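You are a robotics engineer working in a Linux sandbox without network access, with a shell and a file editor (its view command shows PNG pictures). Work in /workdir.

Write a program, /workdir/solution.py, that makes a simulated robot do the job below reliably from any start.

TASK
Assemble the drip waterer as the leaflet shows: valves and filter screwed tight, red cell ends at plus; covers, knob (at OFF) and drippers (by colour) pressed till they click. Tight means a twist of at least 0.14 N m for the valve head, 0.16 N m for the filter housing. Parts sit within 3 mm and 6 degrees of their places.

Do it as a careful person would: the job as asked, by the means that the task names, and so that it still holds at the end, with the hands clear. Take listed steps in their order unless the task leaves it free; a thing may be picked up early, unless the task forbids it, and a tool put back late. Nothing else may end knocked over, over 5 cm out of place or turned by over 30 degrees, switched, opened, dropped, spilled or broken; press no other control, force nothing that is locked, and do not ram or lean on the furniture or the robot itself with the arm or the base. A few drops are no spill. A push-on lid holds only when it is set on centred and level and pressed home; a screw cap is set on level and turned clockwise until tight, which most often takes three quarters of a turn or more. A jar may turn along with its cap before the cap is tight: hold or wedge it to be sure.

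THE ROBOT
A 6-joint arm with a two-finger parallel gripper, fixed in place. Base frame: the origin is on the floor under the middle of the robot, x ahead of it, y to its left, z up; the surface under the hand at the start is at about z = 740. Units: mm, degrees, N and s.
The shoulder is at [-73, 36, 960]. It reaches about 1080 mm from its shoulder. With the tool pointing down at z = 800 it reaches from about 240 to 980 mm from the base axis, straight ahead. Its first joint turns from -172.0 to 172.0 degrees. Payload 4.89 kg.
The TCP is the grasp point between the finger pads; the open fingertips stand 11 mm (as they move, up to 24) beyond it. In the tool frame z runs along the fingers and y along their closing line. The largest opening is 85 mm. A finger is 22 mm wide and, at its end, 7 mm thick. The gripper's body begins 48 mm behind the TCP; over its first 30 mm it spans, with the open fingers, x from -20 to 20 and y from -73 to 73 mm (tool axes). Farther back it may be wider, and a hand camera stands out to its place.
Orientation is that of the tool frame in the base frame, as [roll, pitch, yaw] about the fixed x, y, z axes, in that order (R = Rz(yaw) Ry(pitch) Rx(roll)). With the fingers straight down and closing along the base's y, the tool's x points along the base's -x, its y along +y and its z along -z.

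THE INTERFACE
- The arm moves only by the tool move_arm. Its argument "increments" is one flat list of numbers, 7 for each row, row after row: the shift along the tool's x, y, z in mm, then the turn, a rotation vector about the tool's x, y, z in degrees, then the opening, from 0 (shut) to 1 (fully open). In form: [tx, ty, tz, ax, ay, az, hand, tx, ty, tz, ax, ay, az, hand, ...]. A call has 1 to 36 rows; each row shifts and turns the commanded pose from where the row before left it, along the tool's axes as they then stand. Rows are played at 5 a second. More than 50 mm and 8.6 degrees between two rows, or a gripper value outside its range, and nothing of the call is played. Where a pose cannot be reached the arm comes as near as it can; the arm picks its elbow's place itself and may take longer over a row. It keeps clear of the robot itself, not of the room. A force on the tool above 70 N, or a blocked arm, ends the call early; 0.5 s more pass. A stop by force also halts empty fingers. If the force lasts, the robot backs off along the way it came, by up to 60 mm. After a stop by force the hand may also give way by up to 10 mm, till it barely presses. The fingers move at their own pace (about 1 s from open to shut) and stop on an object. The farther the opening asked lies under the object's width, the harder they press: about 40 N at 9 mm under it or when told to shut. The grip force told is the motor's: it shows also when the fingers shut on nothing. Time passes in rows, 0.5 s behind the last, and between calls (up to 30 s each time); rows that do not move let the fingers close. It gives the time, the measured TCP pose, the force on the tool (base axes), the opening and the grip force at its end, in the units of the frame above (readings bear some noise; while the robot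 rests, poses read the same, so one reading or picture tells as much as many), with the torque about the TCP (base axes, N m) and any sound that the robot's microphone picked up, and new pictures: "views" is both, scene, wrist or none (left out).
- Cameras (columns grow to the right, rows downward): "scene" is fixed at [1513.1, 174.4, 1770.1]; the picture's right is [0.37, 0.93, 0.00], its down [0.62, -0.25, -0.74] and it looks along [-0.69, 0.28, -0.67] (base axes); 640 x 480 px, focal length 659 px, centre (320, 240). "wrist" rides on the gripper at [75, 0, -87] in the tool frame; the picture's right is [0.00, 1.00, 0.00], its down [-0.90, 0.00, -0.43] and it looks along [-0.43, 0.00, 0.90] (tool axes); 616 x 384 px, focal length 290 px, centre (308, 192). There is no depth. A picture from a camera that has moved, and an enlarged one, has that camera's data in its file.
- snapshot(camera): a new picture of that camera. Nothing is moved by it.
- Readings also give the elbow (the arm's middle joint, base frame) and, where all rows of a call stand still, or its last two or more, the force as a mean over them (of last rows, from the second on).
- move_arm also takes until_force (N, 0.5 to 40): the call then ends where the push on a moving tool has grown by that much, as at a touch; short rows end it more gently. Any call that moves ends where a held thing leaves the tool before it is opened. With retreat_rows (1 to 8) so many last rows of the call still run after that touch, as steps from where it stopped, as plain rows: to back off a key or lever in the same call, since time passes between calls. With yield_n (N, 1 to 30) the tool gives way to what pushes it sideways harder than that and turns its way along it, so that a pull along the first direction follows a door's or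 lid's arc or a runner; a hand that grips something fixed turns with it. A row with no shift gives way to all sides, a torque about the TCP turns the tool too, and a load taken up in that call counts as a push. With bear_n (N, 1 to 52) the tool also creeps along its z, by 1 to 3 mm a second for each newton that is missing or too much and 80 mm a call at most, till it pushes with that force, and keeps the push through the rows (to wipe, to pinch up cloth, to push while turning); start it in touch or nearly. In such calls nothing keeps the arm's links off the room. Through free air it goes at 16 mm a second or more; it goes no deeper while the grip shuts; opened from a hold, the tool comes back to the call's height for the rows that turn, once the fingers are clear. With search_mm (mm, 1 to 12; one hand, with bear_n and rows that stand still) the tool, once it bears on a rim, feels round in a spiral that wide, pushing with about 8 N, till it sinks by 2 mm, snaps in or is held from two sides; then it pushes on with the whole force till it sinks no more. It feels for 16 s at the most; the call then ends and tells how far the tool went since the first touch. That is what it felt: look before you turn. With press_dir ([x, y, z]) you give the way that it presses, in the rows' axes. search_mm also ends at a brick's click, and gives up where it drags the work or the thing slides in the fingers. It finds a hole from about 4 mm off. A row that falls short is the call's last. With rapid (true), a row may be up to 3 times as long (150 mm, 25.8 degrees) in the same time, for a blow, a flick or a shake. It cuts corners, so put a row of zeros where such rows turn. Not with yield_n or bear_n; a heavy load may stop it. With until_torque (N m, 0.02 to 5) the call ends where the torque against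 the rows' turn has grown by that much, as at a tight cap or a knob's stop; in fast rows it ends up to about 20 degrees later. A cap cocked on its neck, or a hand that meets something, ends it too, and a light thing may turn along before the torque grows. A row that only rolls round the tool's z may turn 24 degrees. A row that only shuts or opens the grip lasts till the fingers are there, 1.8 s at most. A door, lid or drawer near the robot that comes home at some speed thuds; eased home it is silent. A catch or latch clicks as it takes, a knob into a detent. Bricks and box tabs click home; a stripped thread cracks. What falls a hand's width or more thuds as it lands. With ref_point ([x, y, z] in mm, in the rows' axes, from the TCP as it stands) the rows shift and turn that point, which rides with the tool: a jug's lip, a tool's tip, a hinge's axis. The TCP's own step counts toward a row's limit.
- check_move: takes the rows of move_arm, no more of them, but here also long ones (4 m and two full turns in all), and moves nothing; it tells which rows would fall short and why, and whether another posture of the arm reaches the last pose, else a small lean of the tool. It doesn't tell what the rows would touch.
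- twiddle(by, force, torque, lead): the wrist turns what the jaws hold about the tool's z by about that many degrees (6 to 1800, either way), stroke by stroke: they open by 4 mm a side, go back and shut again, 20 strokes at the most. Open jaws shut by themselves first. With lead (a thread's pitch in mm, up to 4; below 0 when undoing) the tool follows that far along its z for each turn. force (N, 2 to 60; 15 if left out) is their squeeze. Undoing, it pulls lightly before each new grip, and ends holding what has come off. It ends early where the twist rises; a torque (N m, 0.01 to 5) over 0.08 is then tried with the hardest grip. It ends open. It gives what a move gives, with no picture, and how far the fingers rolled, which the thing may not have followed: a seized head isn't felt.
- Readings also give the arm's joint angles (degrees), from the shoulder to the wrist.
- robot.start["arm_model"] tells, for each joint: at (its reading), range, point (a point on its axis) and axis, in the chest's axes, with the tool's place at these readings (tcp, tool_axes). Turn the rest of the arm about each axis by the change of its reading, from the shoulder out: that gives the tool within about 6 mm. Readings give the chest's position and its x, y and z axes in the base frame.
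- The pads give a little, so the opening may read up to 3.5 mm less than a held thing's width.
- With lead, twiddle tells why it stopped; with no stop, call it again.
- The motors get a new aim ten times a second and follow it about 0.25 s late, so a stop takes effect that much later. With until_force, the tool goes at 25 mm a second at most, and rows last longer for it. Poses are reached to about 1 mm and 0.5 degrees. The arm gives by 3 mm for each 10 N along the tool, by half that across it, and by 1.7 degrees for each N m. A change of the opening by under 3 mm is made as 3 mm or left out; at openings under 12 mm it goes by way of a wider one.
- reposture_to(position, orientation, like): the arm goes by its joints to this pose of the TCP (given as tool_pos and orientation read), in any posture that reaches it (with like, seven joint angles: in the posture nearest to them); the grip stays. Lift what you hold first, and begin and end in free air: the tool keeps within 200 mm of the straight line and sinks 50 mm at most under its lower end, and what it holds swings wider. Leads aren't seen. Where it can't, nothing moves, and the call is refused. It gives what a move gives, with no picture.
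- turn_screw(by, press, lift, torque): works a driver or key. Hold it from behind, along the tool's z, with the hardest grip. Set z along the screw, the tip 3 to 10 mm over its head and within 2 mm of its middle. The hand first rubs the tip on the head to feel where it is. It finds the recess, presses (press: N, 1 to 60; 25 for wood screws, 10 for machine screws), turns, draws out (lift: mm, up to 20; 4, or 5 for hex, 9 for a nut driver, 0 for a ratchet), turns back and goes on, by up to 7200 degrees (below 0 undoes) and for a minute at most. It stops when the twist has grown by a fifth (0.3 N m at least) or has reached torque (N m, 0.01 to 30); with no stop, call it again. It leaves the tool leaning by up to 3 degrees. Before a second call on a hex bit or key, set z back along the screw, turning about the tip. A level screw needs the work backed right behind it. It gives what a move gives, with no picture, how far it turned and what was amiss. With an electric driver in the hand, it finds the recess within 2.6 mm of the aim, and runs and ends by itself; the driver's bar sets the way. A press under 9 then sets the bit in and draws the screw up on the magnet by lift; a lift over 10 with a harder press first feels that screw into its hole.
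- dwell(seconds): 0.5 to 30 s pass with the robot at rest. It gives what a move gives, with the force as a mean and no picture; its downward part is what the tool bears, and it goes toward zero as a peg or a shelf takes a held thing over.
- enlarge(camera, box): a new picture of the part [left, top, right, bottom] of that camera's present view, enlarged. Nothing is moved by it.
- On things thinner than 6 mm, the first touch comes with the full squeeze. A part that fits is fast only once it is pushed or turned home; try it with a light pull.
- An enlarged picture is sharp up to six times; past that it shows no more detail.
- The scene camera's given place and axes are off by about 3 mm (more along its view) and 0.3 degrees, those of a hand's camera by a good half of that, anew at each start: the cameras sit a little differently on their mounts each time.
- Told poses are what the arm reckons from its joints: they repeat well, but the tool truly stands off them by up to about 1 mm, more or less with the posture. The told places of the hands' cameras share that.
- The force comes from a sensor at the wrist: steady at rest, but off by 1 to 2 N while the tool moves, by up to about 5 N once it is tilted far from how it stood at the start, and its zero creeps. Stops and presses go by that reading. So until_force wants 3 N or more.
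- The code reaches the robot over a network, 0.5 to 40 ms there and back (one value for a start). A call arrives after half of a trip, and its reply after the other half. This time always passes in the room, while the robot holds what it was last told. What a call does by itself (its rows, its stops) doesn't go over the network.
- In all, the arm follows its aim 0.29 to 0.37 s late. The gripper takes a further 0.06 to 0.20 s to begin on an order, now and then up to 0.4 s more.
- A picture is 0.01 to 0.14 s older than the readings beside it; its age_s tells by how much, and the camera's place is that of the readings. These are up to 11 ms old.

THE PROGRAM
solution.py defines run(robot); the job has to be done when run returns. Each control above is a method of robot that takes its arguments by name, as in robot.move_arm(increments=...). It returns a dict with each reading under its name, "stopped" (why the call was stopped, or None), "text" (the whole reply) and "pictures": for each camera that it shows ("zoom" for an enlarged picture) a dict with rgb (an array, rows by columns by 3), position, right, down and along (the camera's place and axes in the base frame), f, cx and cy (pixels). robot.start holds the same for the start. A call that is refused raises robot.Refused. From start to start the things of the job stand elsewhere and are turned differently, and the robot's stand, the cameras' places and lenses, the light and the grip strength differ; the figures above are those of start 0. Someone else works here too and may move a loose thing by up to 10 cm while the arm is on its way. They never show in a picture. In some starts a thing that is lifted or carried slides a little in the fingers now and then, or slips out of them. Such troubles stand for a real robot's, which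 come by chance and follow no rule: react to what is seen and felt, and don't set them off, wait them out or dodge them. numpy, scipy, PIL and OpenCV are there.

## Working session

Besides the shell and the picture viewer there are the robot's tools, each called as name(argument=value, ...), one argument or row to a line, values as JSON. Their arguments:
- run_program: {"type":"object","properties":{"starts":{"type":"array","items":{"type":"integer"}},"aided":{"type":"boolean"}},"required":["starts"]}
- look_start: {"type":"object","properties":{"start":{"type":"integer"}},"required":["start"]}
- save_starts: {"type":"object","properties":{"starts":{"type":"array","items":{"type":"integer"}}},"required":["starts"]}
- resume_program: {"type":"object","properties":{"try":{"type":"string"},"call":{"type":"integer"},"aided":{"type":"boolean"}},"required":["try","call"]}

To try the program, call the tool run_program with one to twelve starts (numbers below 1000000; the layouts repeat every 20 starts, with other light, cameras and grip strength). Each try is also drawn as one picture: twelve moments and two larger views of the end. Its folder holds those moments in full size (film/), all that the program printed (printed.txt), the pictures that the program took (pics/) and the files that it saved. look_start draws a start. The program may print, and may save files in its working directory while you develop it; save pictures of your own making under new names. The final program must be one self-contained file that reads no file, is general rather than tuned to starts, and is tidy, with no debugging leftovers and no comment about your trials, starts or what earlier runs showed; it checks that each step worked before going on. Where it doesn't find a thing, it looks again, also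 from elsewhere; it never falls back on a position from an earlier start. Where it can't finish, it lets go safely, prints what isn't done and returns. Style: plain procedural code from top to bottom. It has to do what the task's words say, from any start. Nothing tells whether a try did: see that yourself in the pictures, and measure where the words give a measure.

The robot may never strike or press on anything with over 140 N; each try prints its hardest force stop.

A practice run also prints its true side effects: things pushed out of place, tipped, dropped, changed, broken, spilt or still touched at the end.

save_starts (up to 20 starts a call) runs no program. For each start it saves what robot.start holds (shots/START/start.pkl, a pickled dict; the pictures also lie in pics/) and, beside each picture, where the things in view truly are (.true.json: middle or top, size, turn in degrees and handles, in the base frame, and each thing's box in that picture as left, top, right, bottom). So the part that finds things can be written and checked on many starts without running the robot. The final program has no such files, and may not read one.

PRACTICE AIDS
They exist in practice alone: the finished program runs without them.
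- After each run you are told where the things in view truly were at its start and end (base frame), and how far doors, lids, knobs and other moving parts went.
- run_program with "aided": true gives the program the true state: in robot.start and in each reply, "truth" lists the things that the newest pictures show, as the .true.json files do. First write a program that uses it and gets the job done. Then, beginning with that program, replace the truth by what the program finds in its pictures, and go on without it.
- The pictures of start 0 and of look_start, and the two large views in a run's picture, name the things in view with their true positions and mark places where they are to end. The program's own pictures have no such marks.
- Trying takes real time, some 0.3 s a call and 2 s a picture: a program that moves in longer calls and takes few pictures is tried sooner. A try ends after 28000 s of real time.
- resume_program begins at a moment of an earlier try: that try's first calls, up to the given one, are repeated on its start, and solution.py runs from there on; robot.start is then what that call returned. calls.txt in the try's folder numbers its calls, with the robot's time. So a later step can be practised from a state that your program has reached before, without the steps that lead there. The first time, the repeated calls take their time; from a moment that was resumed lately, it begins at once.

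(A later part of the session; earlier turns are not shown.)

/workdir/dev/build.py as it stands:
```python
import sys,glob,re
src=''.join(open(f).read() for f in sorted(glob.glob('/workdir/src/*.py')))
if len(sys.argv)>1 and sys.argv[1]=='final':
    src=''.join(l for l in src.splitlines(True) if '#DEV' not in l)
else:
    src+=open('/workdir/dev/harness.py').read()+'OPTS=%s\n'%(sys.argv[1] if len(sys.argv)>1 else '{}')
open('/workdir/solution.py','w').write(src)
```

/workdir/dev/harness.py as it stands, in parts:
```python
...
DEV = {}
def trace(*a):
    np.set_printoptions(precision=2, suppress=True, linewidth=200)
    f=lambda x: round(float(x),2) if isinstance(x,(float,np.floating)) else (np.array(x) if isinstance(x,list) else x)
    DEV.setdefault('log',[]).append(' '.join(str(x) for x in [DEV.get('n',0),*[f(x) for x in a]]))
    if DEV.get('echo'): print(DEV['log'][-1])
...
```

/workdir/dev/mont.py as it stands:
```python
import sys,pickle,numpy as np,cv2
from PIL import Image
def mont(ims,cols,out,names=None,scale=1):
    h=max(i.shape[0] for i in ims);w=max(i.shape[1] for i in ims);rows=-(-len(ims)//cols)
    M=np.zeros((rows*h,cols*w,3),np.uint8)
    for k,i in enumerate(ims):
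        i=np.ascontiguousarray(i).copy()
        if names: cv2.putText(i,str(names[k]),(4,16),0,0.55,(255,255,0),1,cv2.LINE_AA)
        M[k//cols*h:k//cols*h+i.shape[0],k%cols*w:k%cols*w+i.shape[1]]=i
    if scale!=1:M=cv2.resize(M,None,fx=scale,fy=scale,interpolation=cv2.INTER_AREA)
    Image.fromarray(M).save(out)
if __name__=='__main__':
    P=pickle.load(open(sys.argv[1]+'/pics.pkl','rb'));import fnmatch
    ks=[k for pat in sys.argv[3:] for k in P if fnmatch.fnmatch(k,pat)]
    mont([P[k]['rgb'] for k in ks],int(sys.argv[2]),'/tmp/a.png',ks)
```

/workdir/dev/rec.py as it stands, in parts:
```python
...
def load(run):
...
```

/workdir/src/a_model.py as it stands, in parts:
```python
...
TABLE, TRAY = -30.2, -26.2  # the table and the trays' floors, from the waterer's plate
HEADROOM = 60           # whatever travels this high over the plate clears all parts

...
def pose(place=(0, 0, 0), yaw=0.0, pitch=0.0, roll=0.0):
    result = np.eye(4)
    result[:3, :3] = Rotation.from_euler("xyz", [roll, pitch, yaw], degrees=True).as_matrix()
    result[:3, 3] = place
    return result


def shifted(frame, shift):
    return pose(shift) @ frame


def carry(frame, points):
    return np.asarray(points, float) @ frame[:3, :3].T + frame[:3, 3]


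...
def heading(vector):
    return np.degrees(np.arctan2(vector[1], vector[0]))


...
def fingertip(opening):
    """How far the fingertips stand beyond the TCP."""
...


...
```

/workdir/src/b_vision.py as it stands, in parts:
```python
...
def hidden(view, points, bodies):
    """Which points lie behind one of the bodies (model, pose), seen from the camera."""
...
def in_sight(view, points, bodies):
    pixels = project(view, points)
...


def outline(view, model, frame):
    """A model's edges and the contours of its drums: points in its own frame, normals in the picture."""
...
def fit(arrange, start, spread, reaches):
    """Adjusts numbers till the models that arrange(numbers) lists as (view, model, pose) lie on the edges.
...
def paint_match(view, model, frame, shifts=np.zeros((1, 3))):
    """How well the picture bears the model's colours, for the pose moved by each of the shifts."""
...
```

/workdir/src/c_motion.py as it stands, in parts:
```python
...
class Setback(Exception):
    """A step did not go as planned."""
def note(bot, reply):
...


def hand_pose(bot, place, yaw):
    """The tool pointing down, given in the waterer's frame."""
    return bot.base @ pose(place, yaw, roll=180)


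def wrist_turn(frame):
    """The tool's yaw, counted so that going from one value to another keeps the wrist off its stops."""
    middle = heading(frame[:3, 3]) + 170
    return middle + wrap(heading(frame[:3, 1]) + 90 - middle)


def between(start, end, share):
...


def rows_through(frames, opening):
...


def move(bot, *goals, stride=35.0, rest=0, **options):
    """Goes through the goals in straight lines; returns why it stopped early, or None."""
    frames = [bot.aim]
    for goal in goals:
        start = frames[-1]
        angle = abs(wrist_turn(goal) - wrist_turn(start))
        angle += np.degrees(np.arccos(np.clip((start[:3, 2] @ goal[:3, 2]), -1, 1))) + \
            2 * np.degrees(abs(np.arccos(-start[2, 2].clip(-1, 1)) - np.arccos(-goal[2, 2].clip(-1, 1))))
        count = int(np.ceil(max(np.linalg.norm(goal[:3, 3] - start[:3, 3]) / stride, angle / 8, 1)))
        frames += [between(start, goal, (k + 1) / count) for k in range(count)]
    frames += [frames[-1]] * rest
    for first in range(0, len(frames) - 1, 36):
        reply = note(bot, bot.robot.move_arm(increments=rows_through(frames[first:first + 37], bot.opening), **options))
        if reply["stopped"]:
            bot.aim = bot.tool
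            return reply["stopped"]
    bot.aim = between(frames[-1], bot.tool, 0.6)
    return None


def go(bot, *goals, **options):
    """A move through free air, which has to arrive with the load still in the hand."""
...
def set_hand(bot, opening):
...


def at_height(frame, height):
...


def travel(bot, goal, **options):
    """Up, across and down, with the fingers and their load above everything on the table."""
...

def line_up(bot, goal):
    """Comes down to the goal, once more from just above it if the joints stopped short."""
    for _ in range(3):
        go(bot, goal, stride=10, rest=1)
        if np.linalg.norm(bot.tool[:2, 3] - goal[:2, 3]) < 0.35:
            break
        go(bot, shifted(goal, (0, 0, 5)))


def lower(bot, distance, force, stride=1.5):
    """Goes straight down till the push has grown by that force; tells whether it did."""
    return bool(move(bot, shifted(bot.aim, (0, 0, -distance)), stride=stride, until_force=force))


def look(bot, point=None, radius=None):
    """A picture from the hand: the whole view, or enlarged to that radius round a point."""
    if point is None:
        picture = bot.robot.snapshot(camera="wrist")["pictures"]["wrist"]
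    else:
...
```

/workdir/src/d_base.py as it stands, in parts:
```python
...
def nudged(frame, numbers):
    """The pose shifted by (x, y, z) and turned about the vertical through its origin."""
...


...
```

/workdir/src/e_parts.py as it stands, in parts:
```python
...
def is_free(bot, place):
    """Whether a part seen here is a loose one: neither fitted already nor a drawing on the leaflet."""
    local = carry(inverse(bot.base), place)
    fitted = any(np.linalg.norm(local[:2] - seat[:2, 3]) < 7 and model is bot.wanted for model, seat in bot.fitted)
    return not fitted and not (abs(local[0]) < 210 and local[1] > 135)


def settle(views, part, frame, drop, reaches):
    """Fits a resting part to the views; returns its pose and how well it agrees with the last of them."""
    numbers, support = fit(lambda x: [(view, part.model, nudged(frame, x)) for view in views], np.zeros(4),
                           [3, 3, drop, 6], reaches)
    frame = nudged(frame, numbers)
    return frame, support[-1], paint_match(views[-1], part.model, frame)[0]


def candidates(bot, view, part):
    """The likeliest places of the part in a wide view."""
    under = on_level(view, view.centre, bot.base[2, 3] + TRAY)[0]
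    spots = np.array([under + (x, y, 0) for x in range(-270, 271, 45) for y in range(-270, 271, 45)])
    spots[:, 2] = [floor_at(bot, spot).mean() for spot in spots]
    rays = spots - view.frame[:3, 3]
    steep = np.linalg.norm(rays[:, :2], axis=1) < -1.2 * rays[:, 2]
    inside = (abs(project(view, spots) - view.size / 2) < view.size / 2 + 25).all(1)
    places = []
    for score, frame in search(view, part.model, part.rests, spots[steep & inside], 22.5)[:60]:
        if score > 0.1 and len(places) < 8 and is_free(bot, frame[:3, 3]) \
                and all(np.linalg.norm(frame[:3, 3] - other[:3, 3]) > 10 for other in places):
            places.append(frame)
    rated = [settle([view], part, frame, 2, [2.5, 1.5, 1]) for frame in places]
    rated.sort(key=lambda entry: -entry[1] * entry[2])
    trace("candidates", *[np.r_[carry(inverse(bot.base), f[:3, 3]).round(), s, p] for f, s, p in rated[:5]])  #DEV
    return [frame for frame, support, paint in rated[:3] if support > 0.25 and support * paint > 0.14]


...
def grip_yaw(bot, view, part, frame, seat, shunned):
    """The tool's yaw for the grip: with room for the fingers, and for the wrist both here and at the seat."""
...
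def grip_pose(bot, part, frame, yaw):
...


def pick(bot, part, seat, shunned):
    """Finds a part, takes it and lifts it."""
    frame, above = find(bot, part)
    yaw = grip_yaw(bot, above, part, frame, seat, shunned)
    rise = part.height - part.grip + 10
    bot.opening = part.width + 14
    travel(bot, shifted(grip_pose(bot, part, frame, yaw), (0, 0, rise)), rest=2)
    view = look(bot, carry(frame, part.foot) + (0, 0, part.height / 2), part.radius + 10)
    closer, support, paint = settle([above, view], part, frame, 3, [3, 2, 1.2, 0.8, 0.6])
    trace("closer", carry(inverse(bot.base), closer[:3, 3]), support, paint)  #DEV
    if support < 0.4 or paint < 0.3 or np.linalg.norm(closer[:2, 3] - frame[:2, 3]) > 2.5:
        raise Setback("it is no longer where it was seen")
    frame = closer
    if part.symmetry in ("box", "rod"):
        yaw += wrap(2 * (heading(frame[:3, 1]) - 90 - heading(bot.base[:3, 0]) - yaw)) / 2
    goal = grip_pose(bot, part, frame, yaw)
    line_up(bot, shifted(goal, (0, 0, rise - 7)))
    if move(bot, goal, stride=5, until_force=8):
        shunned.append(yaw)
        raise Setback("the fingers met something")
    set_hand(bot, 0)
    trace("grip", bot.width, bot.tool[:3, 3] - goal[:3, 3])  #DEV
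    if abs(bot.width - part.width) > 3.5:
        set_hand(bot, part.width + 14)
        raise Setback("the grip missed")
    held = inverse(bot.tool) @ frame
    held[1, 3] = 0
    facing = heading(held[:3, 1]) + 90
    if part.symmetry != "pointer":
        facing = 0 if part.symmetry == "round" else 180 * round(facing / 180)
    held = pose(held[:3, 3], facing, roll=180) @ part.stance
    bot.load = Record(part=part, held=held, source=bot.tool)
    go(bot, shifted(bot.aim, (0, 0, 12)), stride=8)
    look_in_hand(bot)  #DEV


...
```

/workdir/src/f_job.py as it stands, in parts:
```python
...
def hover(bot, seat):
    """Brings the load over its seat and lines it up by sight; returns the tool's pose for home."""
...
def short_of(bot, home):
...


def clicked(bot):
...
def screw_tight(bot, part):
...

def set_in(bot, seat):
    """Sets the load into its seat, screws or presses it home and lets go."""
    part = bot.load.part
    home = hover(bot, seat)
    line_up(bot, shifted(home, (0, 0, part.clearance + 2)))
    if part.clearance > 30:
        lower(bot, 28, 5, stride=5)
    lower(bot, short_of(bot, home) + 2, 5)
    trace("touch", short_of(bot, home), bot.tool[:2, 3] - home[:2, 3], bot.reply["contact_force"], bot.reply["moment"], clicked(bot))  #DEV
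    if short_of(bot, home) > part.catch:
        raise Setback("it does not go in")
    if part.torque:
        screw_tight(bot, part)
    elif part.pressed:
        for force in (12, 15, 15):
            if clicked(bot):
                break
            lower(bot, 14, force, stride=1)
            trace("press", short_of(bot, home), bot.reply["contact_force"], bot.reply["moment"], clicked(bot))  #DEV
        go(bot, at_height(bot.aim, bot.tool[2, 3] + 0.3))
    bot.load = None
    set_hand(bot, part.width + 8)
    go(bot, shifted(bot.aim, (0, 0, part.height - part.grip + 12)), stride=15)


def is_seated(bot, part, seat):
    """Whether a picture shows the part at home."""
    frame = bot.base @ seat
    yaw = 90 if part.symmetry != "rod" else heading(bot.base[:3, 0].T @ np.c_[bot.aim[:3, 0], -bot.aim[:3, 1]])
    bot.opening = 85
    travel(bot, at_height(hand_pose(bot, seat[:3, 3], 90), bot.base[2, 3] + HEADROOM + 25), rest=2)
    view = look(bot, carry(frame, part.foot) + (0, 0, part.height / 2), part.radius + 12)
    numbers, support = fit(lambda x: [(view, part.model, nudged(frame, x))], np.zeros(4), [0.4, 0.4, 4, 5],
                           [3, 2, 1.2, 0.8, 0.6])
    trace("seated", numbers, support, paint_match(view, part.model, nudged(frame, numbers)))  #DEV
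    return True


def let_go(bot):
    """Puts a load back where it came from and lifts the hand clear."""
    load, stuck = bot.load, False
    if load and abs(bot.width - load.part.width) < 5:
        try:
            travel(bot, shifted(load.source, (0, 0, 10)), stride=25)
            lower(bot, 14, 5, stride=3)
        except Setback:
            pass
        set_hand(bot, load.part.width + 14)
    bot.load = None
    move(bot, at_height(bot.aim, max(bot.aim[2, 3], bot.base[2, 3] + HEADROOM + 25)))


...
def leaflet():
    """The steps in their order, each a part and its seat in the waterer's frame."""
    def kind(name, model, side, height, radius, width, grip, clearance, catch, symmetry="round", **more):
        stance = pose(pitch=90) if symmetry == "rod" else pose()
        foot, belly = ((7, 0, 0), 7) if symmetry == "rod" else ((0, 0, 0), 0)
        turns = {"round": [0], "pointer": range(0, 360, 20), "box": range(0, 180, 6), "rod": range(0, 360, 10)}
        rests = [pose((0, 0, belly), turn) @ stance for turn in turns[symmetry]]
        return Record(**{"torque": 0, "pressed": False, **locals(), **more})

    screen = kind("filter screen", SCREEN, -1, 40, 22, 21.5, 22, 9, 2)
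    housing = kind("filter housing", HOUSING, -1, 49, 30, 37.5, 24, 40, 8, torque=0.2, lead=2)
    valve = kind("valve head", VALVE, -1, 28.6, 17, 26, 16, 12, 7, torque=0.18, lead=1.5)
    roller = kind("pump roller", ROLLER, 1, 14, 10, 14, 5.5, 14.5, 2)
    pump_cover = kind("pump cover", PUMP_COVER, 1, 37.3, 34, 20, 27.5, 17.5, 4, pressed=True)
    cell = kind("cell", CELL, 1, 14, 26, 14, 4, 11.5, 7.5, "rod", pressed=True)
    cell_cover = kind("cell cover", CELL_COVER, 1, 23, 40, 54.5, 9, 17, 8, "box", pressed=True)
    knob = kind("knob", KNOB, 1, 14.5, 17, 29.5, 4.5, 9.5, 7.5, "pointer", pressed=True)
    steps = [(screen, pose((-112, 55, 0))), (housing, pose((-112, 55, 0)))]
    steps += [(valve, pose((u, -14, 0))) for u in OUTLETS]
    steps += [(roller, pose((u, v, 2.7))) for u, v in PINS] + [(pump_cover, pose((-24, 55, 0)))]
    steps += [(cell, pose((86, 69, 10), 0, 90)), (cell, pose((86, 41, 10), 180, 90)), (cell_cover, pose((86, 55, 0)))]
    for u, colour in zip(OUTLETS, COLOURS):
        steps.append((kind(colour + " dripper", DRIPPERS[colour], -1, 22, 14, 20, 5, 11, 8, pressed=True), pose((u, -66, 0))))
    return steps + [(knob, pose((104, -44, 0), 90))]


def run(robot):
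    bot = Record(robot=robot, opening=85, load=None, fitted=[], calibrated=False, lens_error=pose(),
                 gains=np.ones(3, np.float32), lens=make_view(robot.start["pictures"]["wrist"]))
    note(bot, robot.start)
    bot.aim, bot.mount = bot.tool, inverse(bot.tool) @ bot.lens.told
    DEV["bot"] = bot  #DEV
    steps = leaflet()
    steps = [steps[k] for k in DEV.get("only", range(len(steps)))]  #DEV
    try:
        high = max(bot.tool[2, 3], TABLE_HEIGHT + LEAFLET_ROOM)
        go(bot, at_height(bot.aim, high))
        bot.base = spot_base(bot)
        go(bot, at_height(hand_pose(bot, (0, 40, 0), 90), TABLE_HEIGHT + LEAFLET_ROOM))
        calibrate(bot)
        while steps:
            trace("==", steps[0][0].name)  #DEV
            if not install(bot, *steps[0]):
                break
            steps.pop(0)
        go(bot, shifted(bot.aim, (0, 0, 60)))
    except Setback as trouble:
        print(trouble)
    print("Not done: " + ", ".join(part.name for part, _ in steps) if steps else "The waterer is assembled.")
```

```bash
cd /workdir; python3 - <<'E'
import re
def sub(f,a,b,cnt=1):
    s=open(f).read();assert a in s,(f,a);open(f,'w').write(s.replace(a,b) if cnt==0 else s.replace(a,b,cnt))
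def cut(f,a,b,new):
    s=open(f).read();i=s.index(a);j=s.index(b,i) if b else len(s);open(f,'w').write(s[:i]+new+s[j:])
open('dev/ed.py','w').write('''def sub(f,a,b):
    f='/workdir/src/'+f;s=open(f).read();assert s.count(a)==1,(f,a,s.count(a));open(f,'w').write(s.replace(a,b))
def cut(f,a,b,new):
    f='/workdir/src/'+f;s=open(f).read();i=s.index(a);j=s.index(b,i) if b else len(s);open(f,'w').write(s[:i]+new+s[j:])
''')
exec(open('dev/ed.py').read())
sub('a_model.py','''HEADROOM = 60 ''','''REACH = 880             # farther from the first joint, an upright hand pulls the elbow down onto the leaflet
HEADROOM = 60 ''')
cut('c_motion.py','def hand_pose','def wrist_turn','''def outward(bot, place):
    """The level direction from the arm's first joint to a place, and by how much that lies beyond REACH."""
    way = np.r_[place[:2] - bot.shoulder[:2], 0]
    return way / np.linalg.norm(way), max(np.linalg.norm(way) - REACH, 0)


def hand_pose(bot, place, yaw):
    """The tool pointing down, given in the waterer's frame and drawn back to within REACH."""
    frame = bot.base @ pose(place, yaw, roll=180)
    way, excess = outward(bot, frame[:3, 3])
    return shifted(frame, -excess * way)


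''')
cut('c_motion.py','def move(','def go(','''def rotation_vector(start, end):
    """The turn from one pose to another, about the robot's axes."""
    return Rotation.from_matrix(end[:3, :3] @ start[:3, :3].T).as_rotvec(degrees=True)


def swung(frame, turn, pivot):
    """The pose turned by a rotation vector about a point."""
    swing = pose(pivot)
    swing[:3, :3] = Rotation.from_rotvec(turn, degrees=True).as_matrix()
    return swing @ shifted(frame, -pivot)


def move(bot, *goals, stride=35.0, rest=0, **options):
    """Goes through the goals in straight lines; returns why it stopped early, or None."""
    frames = [bot.aim]
    for goal in goals:
        start = frames[-1]
        angle = 10 * np.linalg.norm(rotation_vector(start, between(start, goal, 0.1)))
        count = int(np.ceil(max(np.linalg.norm(goal[:3, 3] - start[:3, 3]) / stride, angle / 7.5, 1)))
        frames += [between(start, goal, (k + 1) / count) for k in range(count)]
    frames += [frames[-1]] * rest
    for first in range(0, len(frames) - 1, 36):
        chunk = frames[first:first + 37]
        stopped = note(bot, bot.robot.move_arm(increments=rows_through(chunk, bot.opening), **options))["stopped"]
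        if stopped and "row's line" in stopped:
            bot.aim = at_height(chunk[0], bot.tool[2, 3])
        elif stopped:
            bot.aim = bot.tool
        if stopped:
            return stopped
    # The arm settles up to half a millimetre and a third of a degree off its aim; the rest is drift.
    aim = frames[-1]
    shift, turn = bot.tool[:3, 3] - aim[:3, 3], rotation_vector(aim, bot.tool)
    bot.aim = swung(shifted(aim, shift - np.clip(shift, -0.6, 0.6)), turn - np.clip(turn, -0.35, 0.35), aim[:3, 3])
    return None


''')
cut('c_motion.py','def line_up','def lower','''def line_up(bot, goal, point):
    """Goes to the goal and steps sideways till that point of the tool is as near its place as the arm can set it."""
    go(bot, goal, stride=10)
    for _ in range(4):
        miss = (carry(goal, point) - carry(bot.tool, point)) * (1, 1, 0)
        if abs(miss).max() < 0.55:
            break
        go(bot, shifted(bot.aim, np.where(abs(miss) < 0.45, 0, miss)))


''')
sub('e_parts.py','''    return frame, support[-1], paint_match(views[-1], part.model, frame)[0]''','''    points = carry(frame, outline(views[-1], part.model, frame)[0])
    points = points[~hidden(views[-1], points, [(part.model, frame)])]
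    share = min(in_sight(views[-1], points, []).mean() / 0.85, 1)
    return frame, support[-1] * share ** 2, paint_match(views[-1], part.model, frame)[0]''')
sub('e_parts.py','seat[:2, 3]) < 7 and','seat[:2, 3]) < 12 and')
sub('e_parts.py','''if support > 0.25 and support * paint > 0.14]''','''
            if support > 0.25 and support * paint > 0.14 and is_free(bot, frame[:3, 3])]''')
sub('e_parts.py','''    line_up(bot, shifted(goal, (0, 0, rise - 7)))
    if move(bot, goal, stride=5, until_force=8):''','''    line_up(bot, shifted(goal, (0, 0, rise - 5)), (0, 0, 20))
    if lower(bot, bot.aim[2, 3] - goal[2, 3], 8, stride=5):''')
sub('e_parts.py','''    yaw = grip_yaw(bot, above''','''    if outward(bot, frame[:3, 3])[1] > 5: raise Setback("far")  #DEV
    yaw = grip_yaw(bot, above''')
cut('f_job.py','def set_in','def is_seated','''def enter(bot, seat):
    """Lowers the load into its seat; where it meets a rim, looks again and tries a little to the side."""
    part = bot.load.part
    sides = [(0, 0), (0.7, 0), (-0.7, 0), (0, 0.7), (0, -0.7), (1.4, 0), (-1.4, 0)]
    for u, v in sides:
        home = shifted(hover(bot, seat), bot.base[:3, :3] @ (u, v, 0))
        line_up(bot, shifted(home, (0, 0, part.clearance + 3)), bot.load.held[:3, 3])
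        if part.clearance < 30 or not lower(bot, 28, 5, stride=5):
            lower(bot, short_of(bot, home) + 3, 4)
        trace("touch", short_of(bot, home), bot.base[:3, :3].T @ (carry(bot.tool, bot.load.held[:3, 3]) - carry(home, bot.load.held[:3, 3])), clicked(bot))  #DEV
        if short_of(bot, home) < part.catch:
            return home
    raise Setback("it does not go in")


def press_on(bot, part, seat):
    """Presses on the top of a part with the fingertips."""
    top = carry(seat, part.foot) + (0, 0, part.press_height)
    set_hand(bot, 8 if part.press_height < part.height else 0)
    goal = hand_pose(bot, top + (0, 0, fingertip(0)), 90)
    travel(bot, shifted(goal, (0, 0, 22)))
    line_up(bot, shifted(goal, (0, 0, 18)), (0, 0, 24))
    lower(bot, 24, 5, stride=3)
    trace("top", short_of(bot, goal), clicked(bot))  #DEV
    for force in (20, 40):
        lower(bot, 20, force, stride=1)
        trace("top press", force, short_of(bot, goal), clicked(bot))  #DEV
    go(bot, shifted(bot.aim, (0, 0, 25)))


def set_in(bot, seat):
    """Sets the load into its seat, screws or presses it home and lets go."""
    part = bot.load.part
    home = enter(bot, seat)
    click = clicked(bot)
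    if part.torque:
        screw_tight(bot, part)
    elif part.pressed:
        for force in (12, 25, 40):
            if not click:
                lower(bot, 20, force, stride=1)
                click = clicked(bot)
                trace("press", force, short_of(bot, home), click)  #DEV
    bot.load = None
    set_hand(bot, part.width + 8)
    go(bot, shifted(bot.aim, (0, 0, part.height - part.grip + 12)), stride=15)
    if part.pressed:
        press_on(bot, part, seat)


''')
sub('f_job.py','''    yaw = 90 if part.symmetry != "rod" else heading(bot.base[:3, 0].T @ np.c_[bot.aim[:3, 0], -bot.aim[:3, 1]])
''','')
sub('f_job.py','''"pressed": False, **''','''"pressed": False, "press_height": height, **''')
sub('f_job.py','''11, 8, pressed=True)''','''11, 8, pressed=True, press_height=14)''')
sub('f_job.py','''pose((86, 69, 10), 0, 90)), (cell, pose((86, 41, 10), 180, 90))''','''pose((86, 69, 12), 0, 90)), (cell, pose((86, 41, 12), 180, 90))''')
sub('f_job.py','''14, 4, 11.5, 7.5, "rod"''','''14, 4, 9.5, 6, "rod"''')
sub('f_job.py','''54.5, 9, 17, 8, "box"''','''54.5, 9, 19.5, 8, "box"''')
sub('f_job.py','''    note(bot, robot.start)
''','''    note(bot, robot.start)
    bot.shoulder = np.add(robot.start["chest position"], robot.start["arm_model"]["point"][0])
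''')
E
python3 dev/build.py "{'only':[10,11,12,13,14,17]}"
```

```text
(no output)
```

run_program(
  starts=[9,1],
)

```text
start 9: the program ran to its end; ended at 197 s after 106 calls; force stops 0; side effects: none; picture: runs/013_start9/film.png
truly, at the start (base frame, mm): waterer base middle [552.0, 404.0, 764.0], turned 136.0 degrees; filter screen middle [753.0, 84.0, 764.0], turned 135.0 degrees; pump roller middle [408.0, 542.0, 751.0], turned 135.0 degrees; pump roller middle [373.0, 578.0, 751.0], turned 135.0 degrees; pump roller middle [337.0, 613.0, 751.0], turned 135.0 degrees; waterer cell middle [467.0, 636.0, 751.0], turned 135.0 degrees; waterer cell middle [431.0, 601.0, 751.0], turned 135.0 degrees; valve head middle [706.0, 222.0, 758.0], turned 135.0 degrees; dripper middle [798.0, 223.0, 755.0], turned 135.0 degrees; valve head middle [753.0, 176.0, 758.0], turned 135.0 degrees; dripper middle [794.0, 311.0, 755.0], turned 135.0 degrees; valve head middle [799.0, 131.0, 758.0], turned 135.0 degrees; dripper middle [845.0, 177.0, 755.0], turned 135.0 degrees; valve head middle [661.0, 176.0, 758.0], turned 135.0 degrees; dripper middle [752.0, 268.0, 755.0], turned 135.0 degrees; filter housing middle [707.0, 130.0, 768.0], turned 135.0 degrees
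truly, at the end (base frame, mm): waterer base middle [552.0, 404.0, 764.0], turned 136.0 degrees; filter screen middle [753.0, 84.0, 764.0], turned 135.0 degrees; pump roller middle [408.0, 542.0, 751.0], turned 135.0 degrees; pump roller middle [373.0, 578.0, 751.0], turned 135.0 degrees; pump roller middle [337.0, 613.0, 751.0], turned 135.0 degrees; waterer cell middle [460.0, 436.0, 781.0], turned -134.0 degrees; waterer cell middle [414.0, 392.0, 763.0], turned -134.0 degrees; valve head middle [706.0, 222.0, 758.0], turned 135.0 degrees; dripper middle [798.0, 223.0, 755.0], turned 135.0 degrees; valve head middle [753.0, 176.0, 758.0], turned 135.0 degrees; dripper middle [794.0, 311.0, 755.0], turned 135.0 degrees; valve head middle [799.0, 131.0, 758.0], turned 135.0 degrees; dripper middle [845.0, 177.0, 755.0], turned 135.0 degrees; valve head middle [661.0, 176.0, 758.0], turned 135.0 degrees; dripper middle [752.0, 268.0, 755.0], turned 135.0 degrees; filter housing middle [707.0, 130.0, 768.0], turned 135.0 degrees
cell cover: it is no longer where it was seen
cell cover: it is no longer where it was seen
cell cover: it is no longer where it was seen
Not done: cell cover, red dripper, yellow dripper, knob

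start 1: the program ran to its end; ended at 202 s after 113 calls; force stops 2, the hardest at 78 N; side effects: none; picture: runs/013_start1/film.png
truly, at the start (base frame, mm): waterer base middle [552.0, 457.0, 764.0], turned 134.0 degrees; filter screen middle [746.0, 152.0, 764.0], turned 135.0 degrees; pump roller middle [408.0, 613.0, 751.0], turned 135.0 degrees; pump roller middle [372.0, 649.0, 751.0], turned 135.0 degrees; pump roller middle [337.0, 684.0, 751.0], turned 135.0 degrees; waterer cell middle [466.0, 707.0, 751.0], turned 135.0 degrees; waterer cell middle [431.0, 672.0, 751.0], turned 135.0 degrees; valve head middle [700.0, 290.0, 758.0], turned 135.0 degrees; dripper middle [792.0, 290.0, 755.0], turned 135.0 degrees; valve head middle [746.0, 244.0, 758.0], turned 135.0 degrees; dripper middle [788.0, 379.0, 755.0], turned 135.0 degrees; valve head middle [792.0, 198.0, 758.0], turned 135.0 degrees; dripper middle [838.0, 244.0, 755.0], turned 135.0 degrees; valve head middle [654.0, 244.0, 758.0], turned 135.0 degrees; dripper middle [746.0, 336.0, 755.0], turned 135.0 degrees; filter housing middle [700.0, 198.0, 768.0], turned 135.0 degrees
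truly, at the end (base frame, mm): waterer base middle [550.0, 456.0, 764.0], turned 135.0 degrees; filter screen middle [746.0, 152.0, 764.0], turned 135.0 degrees; pump roller middle [408.0, 613.0, 751.0], turned 135.0 degrees; pump roller middle [372.0, 648.0, 751.0], turned 135.0 degrees; pump roller middle [337.0, 684.0, 751.0], turned 135.0 degrees; waterer cell middle [440.0, 471.0, 781.0], turned 135.0 degrees; waterer cell middle [461.0, 491.0, 781.0], turned -46.0 degrees; valve head middle [700.0, 290.0, 758.0], turned 135.0 degrees; dripper middle [792.0, 290.0, 755.0], turned 135.0 degrees; valve head middle [746.0, 244.0, 758.0], turned 135.0 degrees; dripper middle [788.0, 379.0, 755.0], turned 135.0 degrees; valve head middle [792.0, 198.0, 758.0], turned 135.0 degrees; dripper middle [838.0, 244.0, 755.0], turned 135.0 degrees; valve head middle [654.0, 244.0, 758.0], turned 135.0 degrees; dripper middle [746.0, 336.0, 755.0], turned 135.0 degrees; filter housing middle [700.0, 198.0, 768.0], turned 135.0 degrees
cell cover: it is no longer where it was seen
cell cover: it is no longer where it was seen
cell cover: it is no longer where it was seen
Not done: cell cover, red dripper, yellow dripper, knob
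```

```bash
cd /workdir; for s in 9 1; do cut -c1-150 runs/013_start$s/trace.txt | grep -v "cand\|recog\|yaw\|closer\|base_here\|grip\|calib\|match"; echo; done
```

```text
16 == cell
28 in hand [-0.44  0.16  0.03  0.25  0.  ] [0.92] [-0.33  0.   22.51]
31 in hand [-0.46  0.14  0.05  0.26  0.  ] [0.88] [-0.33  0.   22.51]
33 touch 4.25 [ 0.08 -0.26  4.25] False
34 press 12 0.85 False
35 press 25 -1.45 False
36 press 40 -8.95 False
42 top -6.1 False
43 top press 20 -8.9 False
44 top press 40 -13.4 False
47 seated [ 0.12 -0.17 -0.29 -0.06] [0.59] [0.38]
47 == cell
59 in hand [-0.35  0.18  0.07  0.26  0.  ] [0.93] [-0.03  0.   21.39]
62 in hand [-0.32  0.09  0.07  0.22  0.  ] [0.83] [-0.03  0.   21.39]
66 touch 3.62 [ 0.01 -0.92  3.62] False
67 press 12 -1.58 False
68 press 25 -1.68 False
69 press 40 -7.98 False
76 top -6.7 False
77 top press 20 -10.0 False
78 top press 40 -13.2 False
81 seated [-0.35  0.47 -1.6  -0.17] [0.59] [0.31]
81 == cell cover

16 == cell
29 in hand [ 0.38 -0.16  0.14 -0.51 -0.  ] [0.85] [-0.18  0.   22.58]
32 in hand [ 0.35 -0.18  0.14 -0.34  0.  ] [0.88] [-0.18  0.   22.58]
34 touch 3.43 [-0.51 -0.29  3.43] False
35 press 12 -2.07 False
36 press 25 -2.17 False
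37   >> 70.5 14.0 [] stopped in row 20: the force on the tool passed its limit at 78 N (the readings are from a
37 press 40 -8.87 False
43 top -1.1 False
44 top press 20 -1.0 False
45 top press 40 -0.9 False
48 seated [-0.54  0.04 -3.05  0.07] [0.91] [0.67]
48 == cell
64 in hand [ 0.14 -0.18  0.06 -0.48  0.  ] [0.91] [ 0.48  0.   22.09]
67 in hand [ 0.18 -0.15  0.1  -0.24 -0.  ] [0.86] [ 0.48  0.   22.09]
70 touch 4.21 [0.03 0.49 4.21] False
71 press 12 -1.69 False
72 press 25 -2.39 False
73   >> 134.5 14.0 [] stopped in row 20: the force on the tool passed its limit at 70 N (the readings are from a
73 press 40 -7.69 False
83 top -0.9 False
84 top press 20 -0.8 False
85 top press 40 -0.8 False
88 seated [ 0.16 -0.18 -1.19  1.55] [0.53] [0.52]
88 == cell cover
```

```bash
cd /workdir; grep -A5 "cell cover" runs/013_start1/trace.txt | cut -c1-170; python3 - <<'E'
import sys;sys.path.insert(0,'dev')
from rec import *
st,log,_=load('013_start9')
for i in range(33,44):r=log[i][2];print(i+1,r.get('clock'),r.get('tool_pos'),r.get('width'),r.get('contact_force'),(r['stopped'] or '')[:30])
E
python3 dev/rec.py c=3 s=0.8 g=0.7 013_start1 48 88 95
```

```text
88 == cell cover
91 candidates [328.    75.   -26.     0.84   0.97] [349.    91.   -26.     0.34   0.63] [336.    87.   -28.     0.22   0.87]
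93 recognise [328.68  75.54 -26.25] 0.95 0.57
93 yaw 1.66 0.28 0.28
95 closer [328.72  75.89 -26.36] 0.8 0.0
99 candidates [328.    76.   -25.     0.73   0.98] [350.    92.   -29.     0.33   0.59] [336.    87.   -29.     0.2    0.87]
34 57.2 [441.5, 419.5, 805.1] 14.0 [0.5, 0.5, -0.2] stopped in row 10: the force o
35 60.6 [441.1, 419.5, 802.8] 14.0 [-0.3, -0.9, 0.7] stopped in row 14: the force o
36 65.2 [441.3, 419.2, 795.3] 14.0 [-3.4, -3.9, 31.9] 
37 67.1 [441.3, 419.2, 795.3] 22.4 [0.2, -0.2, 1.1] 
38 68.1 [440.9, 419.0, 804.2] 22.4 [-0.1, -0.2, 0.7] 
39 69.5 [441.0, 419.1, 804.2] 14.0 [0.2, 0.3, 0.5] 
40 73.3 [441.3, 419.3, 834.3] 14.0 [0.5, -0.6, -1.0] 
41 74.1 [441.3, 419.2, 831.3] 14.0 [0.3, -0.1, -0.2] 
42 76.4 [440.9, 419.5, 807.0] 14.0 [0.1, -0.6, 0.0] 
43 79.3 [440.8, 419.4, 804.2] 14.0 [-0.3, -0.5, 0.7] stopped in row 12: the force o
44 83.9 [441.7, 419.9, 799.7] 14.0 [-5.9, -3.3, 38.9] 
```

View /tmp/a.png

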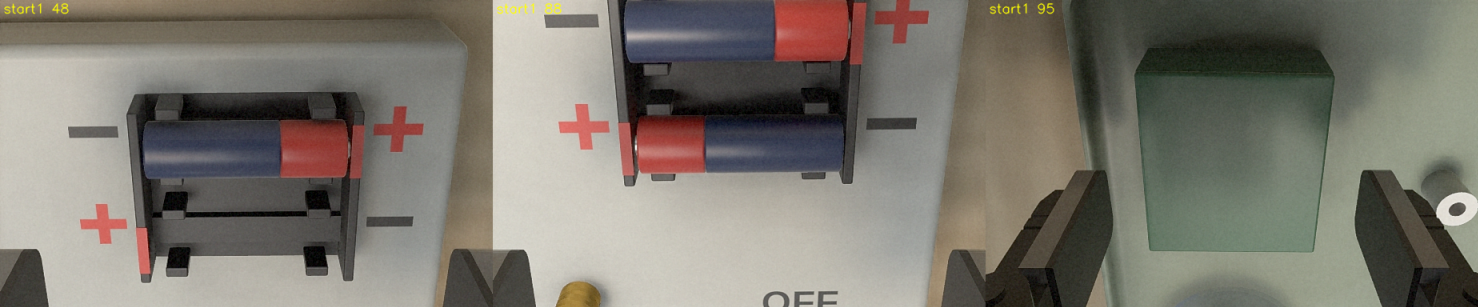

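```bash
cd /workdir; python3 - <<'E'
exec(open('dev/ed.py').read())
sub('c_motion.py','''    aim = frames[-1]
    shift, turn = bot.tool[:3, 3] - aim[:3, 3], rotation_vector(aim, bot.tool)
    bot.aim = swung(shifted(aim, shift - np.clip(shift, -0.6, 0.6)), turn - np.clip(turn, -0.35, 0.35), aim[:3, 3])
''','''    bot.aim = aim = frames[-1]
    if not options and np.linalg.norm(bot.reply["contact_force"]) < 4:
        shift, turn = bot.tool[:3, 3] - aim[:3, 3], rotation_vector(aim, bot.tool)
        bot.aim = swung(shifted(aim, shift - shift.clip(-0.6, 0.6)), turn - turn.clip(-0.35, 0.35), aim[:3, 3])
''')
sub('c_motion.py','''    return bool(move(bot, shifted(bot.aim, (0, 0, -distance)), stride=stride, until_force=force))
''','''    return bool(move(bot, shifted(bot.aim, (0, 0, -distance)), stride=stride, until_force=force))


def rise(bot, distance, **options):
    """Goes straight up, counting from where the tool is, not from where a push has left its aim."""
    go(bot, at_height(bot.aim, bot.tool[2, 3] + distance), **options)
''')
sub('e_parts.py','''    closer, support, paint = settle(''','''    closer, support, _ = settle(''')
sub('e_parts.py','''closer[:3, 3]), support, paint)''','''closer[:3, 3]), support)''')
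sub('e_parts.py','''support < 0.4 or paint < 0.3 or''','''support < 0.4 or''')
sub('e_parts.py','''    rise = part.height - part.grip + 10
    bot.opening = part.width + 14
    travel(bot, shifted(grip_pose(bot, part, frame, yaw), (0, 0, rise)), rest=2)''','''    over = part.height - part.grip + 10
    bot.opening = part.width + 11
    travel(bot, shifted(grip_pose(bot, part, frame, yaw), (0, 0, over)), rest=2)''')
sub('e_parts.py','(0, 0, rise - 5)','(0, 0, over - 5)')
sub('e_parts.py','''    go(bot, shifted(bot.aim, (0, 0, 12)), stride=8)
''','''    rise(bot, 12, stride=8)
''')
cut('f_job.py','def press_on','def let_go','''def press_on(bot, part, seat):
    """Presses on the top of a part with the fingertips; tells whether it clicked and how far it is from home."""
    top = carry(seat, part.foot) + (0, 0, part.press_height)
    goal = hand_pose(bot, top + (0, 0, fingertip(0)), 90)
    travel(bot, shifted(goal, (0, 0, 22)))
    set_hand(bot, 8 if part.press_height < part.height else 0)
    line_up(bot, shifted(goal, (0, 0, 18)), (0, 0, 24))
    lower(bot, 24, 5, stride=3)
    click = clicked(bot)
    trace("top", short_of(bot, goal), clicked(bot))  #DEV
    for force in (25, 40):
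        lower(bot, 20, force, stride=1)
        click |= clicked(bot)
        trace("top press", force, short_of(bot, goal), clicked(bot))  #DEV
    gap = short_of(bot, goal)
    rise(bot, 25)
    return click, gap


def set_in(bot, seat):
    """Sets the load into its seat, screws or presses it home and lets go."""
    part = bot.load.part
    home = enter(bot, seat)
    click = clicked(bot)
    if part.torque:
        screw_tight(bot, part)
    elif part.pressed:
        for force in (12, 22):
            if not click:
                lower(bot, 15, force, stride=1)
                click = clicked(bot)
                trace("press", force, short_of(bot, home), click)  #DEV
        rise(bot, 0)
    bot.load = None
    set_hand(bot, part.width + 8)
    rise(bot, part.height - part.grip + 14, stride=15)
    if part.pressed:
        press_on(bot, part, seat)


def is_seated(bot, part, seat):
    """Whether a picture shows the part at home."""
    frame = bot.base @ seat
    bot.opening = part.width + 14
    go(bot, bot.aim, rest=4)
    view = look(bot, carry(frame, part.foot) + (0, 0, part.height / 2), part.radius + 12)
    numbers, support = fit(lambda x: [(view, part.model, nudged(frame, x))], np.zeros(4), [0.15, 0.15, 4, 5],
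                           [3, 2, 1.2, 0.8, 0.6])
    trace("seated", numbers, support, paint_match(view, part.model, nudged(frame, numbers)))  #DEV
    return True


''')
sub('f_job.py','''pose((86, 69, 12), 0, 90)), (cell, pose((86, 41, 12), 180, 90))''','''pose((86, 69, 11), 0, 90)), (cell, pose((86, 41, 11), 180, 90))''')
sub('f_job.py','''14, 4, 9.5, 6, "rod"''','''14, 4, 10.5, 7, "rod"''')
E
python3 dev/build.py "{'only':[10,12,13,14,17]}"; cat > dev/tr.sh <<'E'
#!/bin/bash
# usage: tr.sh RUNGLOB [exclude regex]
for d in /workdir/runs/$1; do echo "## $(basename $d)"; cut -c1-140 $d/trace.txt | grep -v "${2:-cand\|recog\|yaw\|closer\|base_here\|grip\|calib\|match}" | sed 's/  */ /g'; done
E
chmod +x dev/tr.sh
```

```text
(no output)
```

run_program(
  starts=[9,1],
)

```text
start 9: the program ran to its end; ended at 286 s after 179 calls; force stops 0; side effects: none; picture: runs/014_start9/film.png
truly, at the start (base frame, mm): waterer base middle [552.0, 404.0, 764.0], turned 136.0 degrees; filter screen middle [753.0, 84.0, 764.0], turned 135.0 degrees; pump roller middle [408.0, 542.0, 751.0], turned 135.0 degrees; pump roller middle [373.0, 578.0, 751.0], turned 135.0 degrees; pump roller middle [337.0, 613.0, 751.0], turned 135.0 degrees; waterer cell middle [467.0, 636.0, 751.0], turned 135.0 degrees; waterer cell middle [431.0, 601.0, 751.0], turned 135.0 degrees; valve head middle [706.0, 222.0, 758.0], turned 135.0 degrees; dripper middle [798.0, 223.0, 755.0], turned 135.0 degrees; valve head middle [753.0, 176.0, 758.0], turned 135.0 degrees; dripper middle [794.0, 311.0, 755.0], turned 135.0 degrees; valve head middle [799.0, 131.0, 758.0], turned 135.0 degrees; dripper middle [845.0, 177.0, 755.0], turned 135.0 degrees; valve head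 middle [661.0, 176.0, 758.0], turned 135.0 degrees; dripper middle [752.0, 268.0, 755.0], turned 135.0 degrees; filter housing middle [707.0, 130.0, 768.0], turned 135.0 degrees
truly, at the end (base frame, mm): waterer base middle [552.0, 404.0, 764.0], turned 136.0 degrees; filter screen middle [753.0, 84.0, 764.0], turned 135.0 degrees; pump roller middle [408.0, 542.0, 751.0], turned 135.0 degrees; pump roller middle [373.0, 578.0, 751.0], turned 135.0 degrees; pump roller middle [337.0, 613.0, 751.0], turned 135.0 degrees; waterer cell middle [467.0, 636.0, 751.0], turned 135.0 degrees; valve head middle [706.0, 222.0, 758.0], turned 135.0 degrees; dripper middle [682.0, 372.0, 783.0], turned 136.0 degrees; valve head middle [753.0, 176.0, 758.0], turned 135.0 degrees; dripper middle [644.0, 409.0, 783.0], turned 90.0 degrees; valve head middle [799.0, 131.0, 758.0], turned 135.0 degrees; dripper middle [845.0, 177.0, 755.0], turned 135.0 degrees; valve head middle [661.0, 176.0, 758.0], turned 135.0 degrees; dripper middle [752.0, 268.0, 755.0], turned 135.0 degrees; filter housing middle [707.0, 130.0, 768.0], turned 135.0 degrees; pump cover middle [341.0, 501.0, 763.0], turned 135.0 degrees
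The waterer is assembled.

start 1: the program ran to its end; ended at 304 s after 195 calls; force stops 0; side effects: none; picture: runs/014_start1/film.png
truly, at the start (base frame, mm): waterer base middle [552.0, 457.0, 764.0], turned 134.0 degrees; filter screen middle [746.0, 152.0, 764.0], turned 135.0 degrees; pump roller middle [408.0, 613.0, 751.0], turned 135.0 degrees; pump roller middle [372.0, 649.0, 751.0], turned 135.0 degrees; pump roller middle [337.0, 684.0, 751.0], turned 135.0 degrees; waterer cell middle [466.0, 707.0, 751.0], turned 135.0 degrees; waterer cell middle [431.0, 672.0, 751.0], turned 135.0 degrees; valve head middle [700.0, 290.0, 758.0], turned 135.0 degrees; dripper middle [792.0, 290.0, 755.0], turned 135.0 degrees; valve head middle [746.0, 244.0, 758.0], turned 135.0 degrees; dripper middle [788.0, 379.0, 755.0], turned 135.0 degrees; valve head middle [792.0, 198.0, 758.0], turned 135.0 degrees; dripper middle [838.0, 244.0, 755.0], turned 135.0 degrees; valve head middle [654.0, 244.0, 758.0], turned 135.0 degrees; dripper middle [746.0, 336.0, 755.0], turned 135.0 degrees; filter housing middle [700.0, 198.0, 768.0], turned 135.0 degrees
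truly, at the end (base frame, mm): waterer base middle [552.0, 457.0, 764.0], turned 134.0 degrees; filter screen middle [746.0, 152.0, 764.0], turned 135.0 degrees; pump roller middle [408.0, 613.0, 751.0], turned 135.0 degrees; pump roller middle [372.0, 649.0, 751.0], turned 135.0 degrees; pump roller middle [337.0, 684.0, 751.0], turned 135.0 degrees; waterer cell middle [431.0, 672.0, 751.0], turned 135.0 degrees; valve head middle [700.0, 290.0, 758.0], turned 135.0 degrees; dripper middle [680.0, 421.0, 783.0], turned 135.0 degrees; valve head middle [746.0, 244.0, 758.0], turned 135.0 degrees; dripper middle [644.0, 459.0, 783.0], turned 180.0 degrees; valve head middle [792.0, 198.0, 758.0], turned 135.0 degrees; dripper middle [838.0, 244.0, 755.0], turned 135.0 degrees; valve head middle [654.0, 244.0, 758.0], turned 135.0 degrees; dripper middle [746.0, 336.0, 755.0], turned 135.0 degrees; filter housing middle [700.0, 198.0, 768.0], turned 135.0 degrees; pump cover middle [341.0, 571.0, 763.0], turned 135.0 degrees
The waterer is assembled.
```

```bash
cd /workdir; dev/tr.sh '014*'
```

```text
## 014_start1
16 == cell
28 in hand [ 0.11 -0.19 0.15 -0.32 0. ] [0.89] [ 0.01 0. 22.42]
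31 in hand [ 0.15 -0.2 0.15 -0.4 0. ] [0.84] [ 0.01 0. 22.42]
35 touch 5.06 [ 0.03 -0.27 5.06] False
36 press 12 -0.84 False
37 press 22 -0.84 False
44 top -0.0 False
45 top press 25 0.1 False
46 top press 40 0.1 False
49 seated [ 0. 0.03 -0.35 0.06] [0.92] [0.66]
49 == cell cover
62 in hand [ 0.76 -0.3 -0.19 -1.06 0. ] [0.87] [-0.22 0. 29.58]
65 in hand [ 0.96 -0.35 -0.31 -0.73 0. ] [0.96] [-0.22 0. 29.58]
68 touch 13.58 [-0.66 -0.21 13.58] False
71 in hand [ 0.15 -0.05 -0.09 -0.71 0. ] [0.95] [ 0.59 -0.35 29.27]
73 touch 1.18 [-0.3 0.3 1.18] False
74 press 12 1.18 False
75 >> 124.9 54.9 ['heard: snap'] stopped in row 10: the force on the tool changed by as much as was asked; the commanded po
75 press 22 -0.02 True
82 top 0.5 False
83 top press 25 0.4 False
84 top press 40 0.3 False
87 seated [-0.02 0.04 0.13 0.04] [0.94] [0.88]
87 == red dripper
99 in hand [-0.44 -0.28 0.07 -0.46 0. ] [0.94] [ 0.02 0. 29.84]
102 in hand [-0.46 -0.25 0.08 -0.3 0. ] [0.8] [ 0.02 0. 29.84]
104 touch 2.51 [-0.11 -0.25 2.51] False
105 press 12 2.51 False
106 >> 173.2 20.0 ['heard: snap'] stopped in row 13: the force on the tool changed by as much as was asked; the commanded po
106 press 22 1.11 True
113 top 2.3 False
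114 top press 25 2.3 False
115 top press 40 2.0 False
118 seated [-0.1 0.12 0.87 0. ] [0.97] [1.]
118 == yellow dripper
130 in hand [-0.25 -0.27 -0.04 -0.53 0. ] [0.96] [-0.14 0. 29.28]
133 in hand [-0.3 -0.26 -0.05 -0.27 0. ] [0.86] [-0.14 0. 29.28]
135 touch 4.05 [ 0.1 -0.48 4.05] False
136 press 12 2.05 False
137 >> 219.9 20.0 ['heard: snap'] stopped in row 13: the force on the tool changed by as much as was asked; the commanded po
137 press 22 0.75 True
145 top 2.4 False
146 top press 25 2.3 False
147 top press 40 2.0 False
150 seated [-0.01 0.03 1.04 0. ] [0.94] [0.92]
150 == knob
163 in hand [ 0.05 -0.22 -0.15 -1.2 3.74] [0.7] [ 0.25 0. 28. ]
166 in hand [ 0.25 -0.27 -0.36 -1.1 3.4 ] [0.77] [ 0.25 0. 28. ]
170 touch 8.1 [0.18 0.5 8.1 ] False
173 in hand [ 0.42 -0.13 -0.34 -0.87 -0.66] [0.82] [ 0.3 -0.27 27.64]
175 touch 8.33 [0.49 0.2 8.33] False
178 in hand [ 0.32 -0.04 -0.26 -0.47 -0.29] [0.84] [ 0.57 -0.4 27.31]
180 touch 0.96 [-0.05 -0.29 0.96] False
181 press 12 0.96 False
182 press 22 0.96 False
189 top 1.8 False
190 top press 25 1.8 False
191 >> 299.4 0.0 ['heard: snap'] 
191 top press 40 0.3 True
194 seated [-0.02 0.02 0.4 -0.29] [0.96] [0.85]
## 014_start9
16 == cell
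28 in hand [-0.54 0.15 -0.15 0.13 -0. ] [0.92] [ 0.16 0. 22.47]
31 in hand [-0.51 0.18 -0.08 0. -0. ] [0.79] [ 0.16 0. 22.47]
34 touch 5.04 [-0.13 -0.21 5.04] False
35 press 12 2.04 False
36 press 22 -0.86 False
43 top -0.3 False
44 top press 25 -0.3 False
45 top press 40 -0.3 False
48 seated [ 0. 0.01 -0.51 0.1 ] [0.91] [0.67]
48 == cell cover
60 in hand [ 0.24 0.41 0.13 -0.97 -0. ] [0.93] [-0.27 0. 29.38]
63 in hand [ 0.32 0.38 0.13 -0.82 -0. ] [0.94] [-0.27 0. 29.38]
65 touch 1.23 [-0.3 -0.23 1.23] False
66 press 12 1.23 False
67 >> 114.6 54.8 ['heard: snap'] stopped in row 12: the force on the tool changed by as much as was asked; the commanded po
67 press 22 0.13 True
74 top 0.5 False
75 top press 25 0.5 False
76 top press 40 0.2 False
79 seated [-0.06 -0.06 0.24 -0.21] [0.97] [0.94]
79 == red dripper
92 in hand [ 0.19 0.28 0.13 -0.35 0. ] [0.93] [ 0.33 0. 29.95]
95 in hand [ 0.11 0.27 0.14 -0.04 0. ] [0.83] [ 0.33 0. 29.95]
98 touch 1.95 [0.08 0.03 1.95] False
99 press 12 1.95 False
100 >> 164.2 20.0 ['heard: snap'] stopped in row 13: the force on the tool changed by as much as was asked; the commanded po
100 press 22 0.75 True
109 top 2.4 False
110 top press 25 2.3 False
111 top press 40 2.3 False
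114 seated [0.01 0.01 1.45 0. ] [0.98] [1.]
114 == yellow dripper
126 in hand [ 0.45 0.33 0.23 -0.19 0. ] [0.85] [-0.22 0. 30.14]
129 in hand [0.33 0.25 0.17 0.81 0. ] [0.74] [-0.22 0. 30.14]
131 touch 2.18 [-0.24 0.31 2.18] False
132 press 12 2.08 False
133 >> 212.4 20.0 ['heard: snap'] stopped in row 13: the force on the tool changed by as much as was asked; the commanded po
133 press 22 0.78 True
140 top 2.4 False
141 top press 25 2.3 False
142 top press 40 2.3 False
145 seated [-0.03 0.05 1.42 0. ] [0.93] [0.98]
145 == knob
159 in hand [ 0.2 0.27 -0.21 0.35 -0.48] [0.8] [ 0.29 0. 28.43]
162 in hand [ 0.18 0.27 -0.11 0.16 -0.43] [0.82] [ 0.29 0. 28.43]
164 touch 1.38 [0.01 0.77 1.38] False
165 press 12 1.38 False
166 >> 264.2 29.6 ['heard: snap'] stopped in row 11: the force on the tool changed by as much as was asked; the commanded po
166 press 22 0.58 True
173 top 0.4 False
174 top press 25 0.4 False
175 top press 40 0.4 False
178 seated [-0.02 -0.02 -0.21 0.46] [0.95] [0.82]
```

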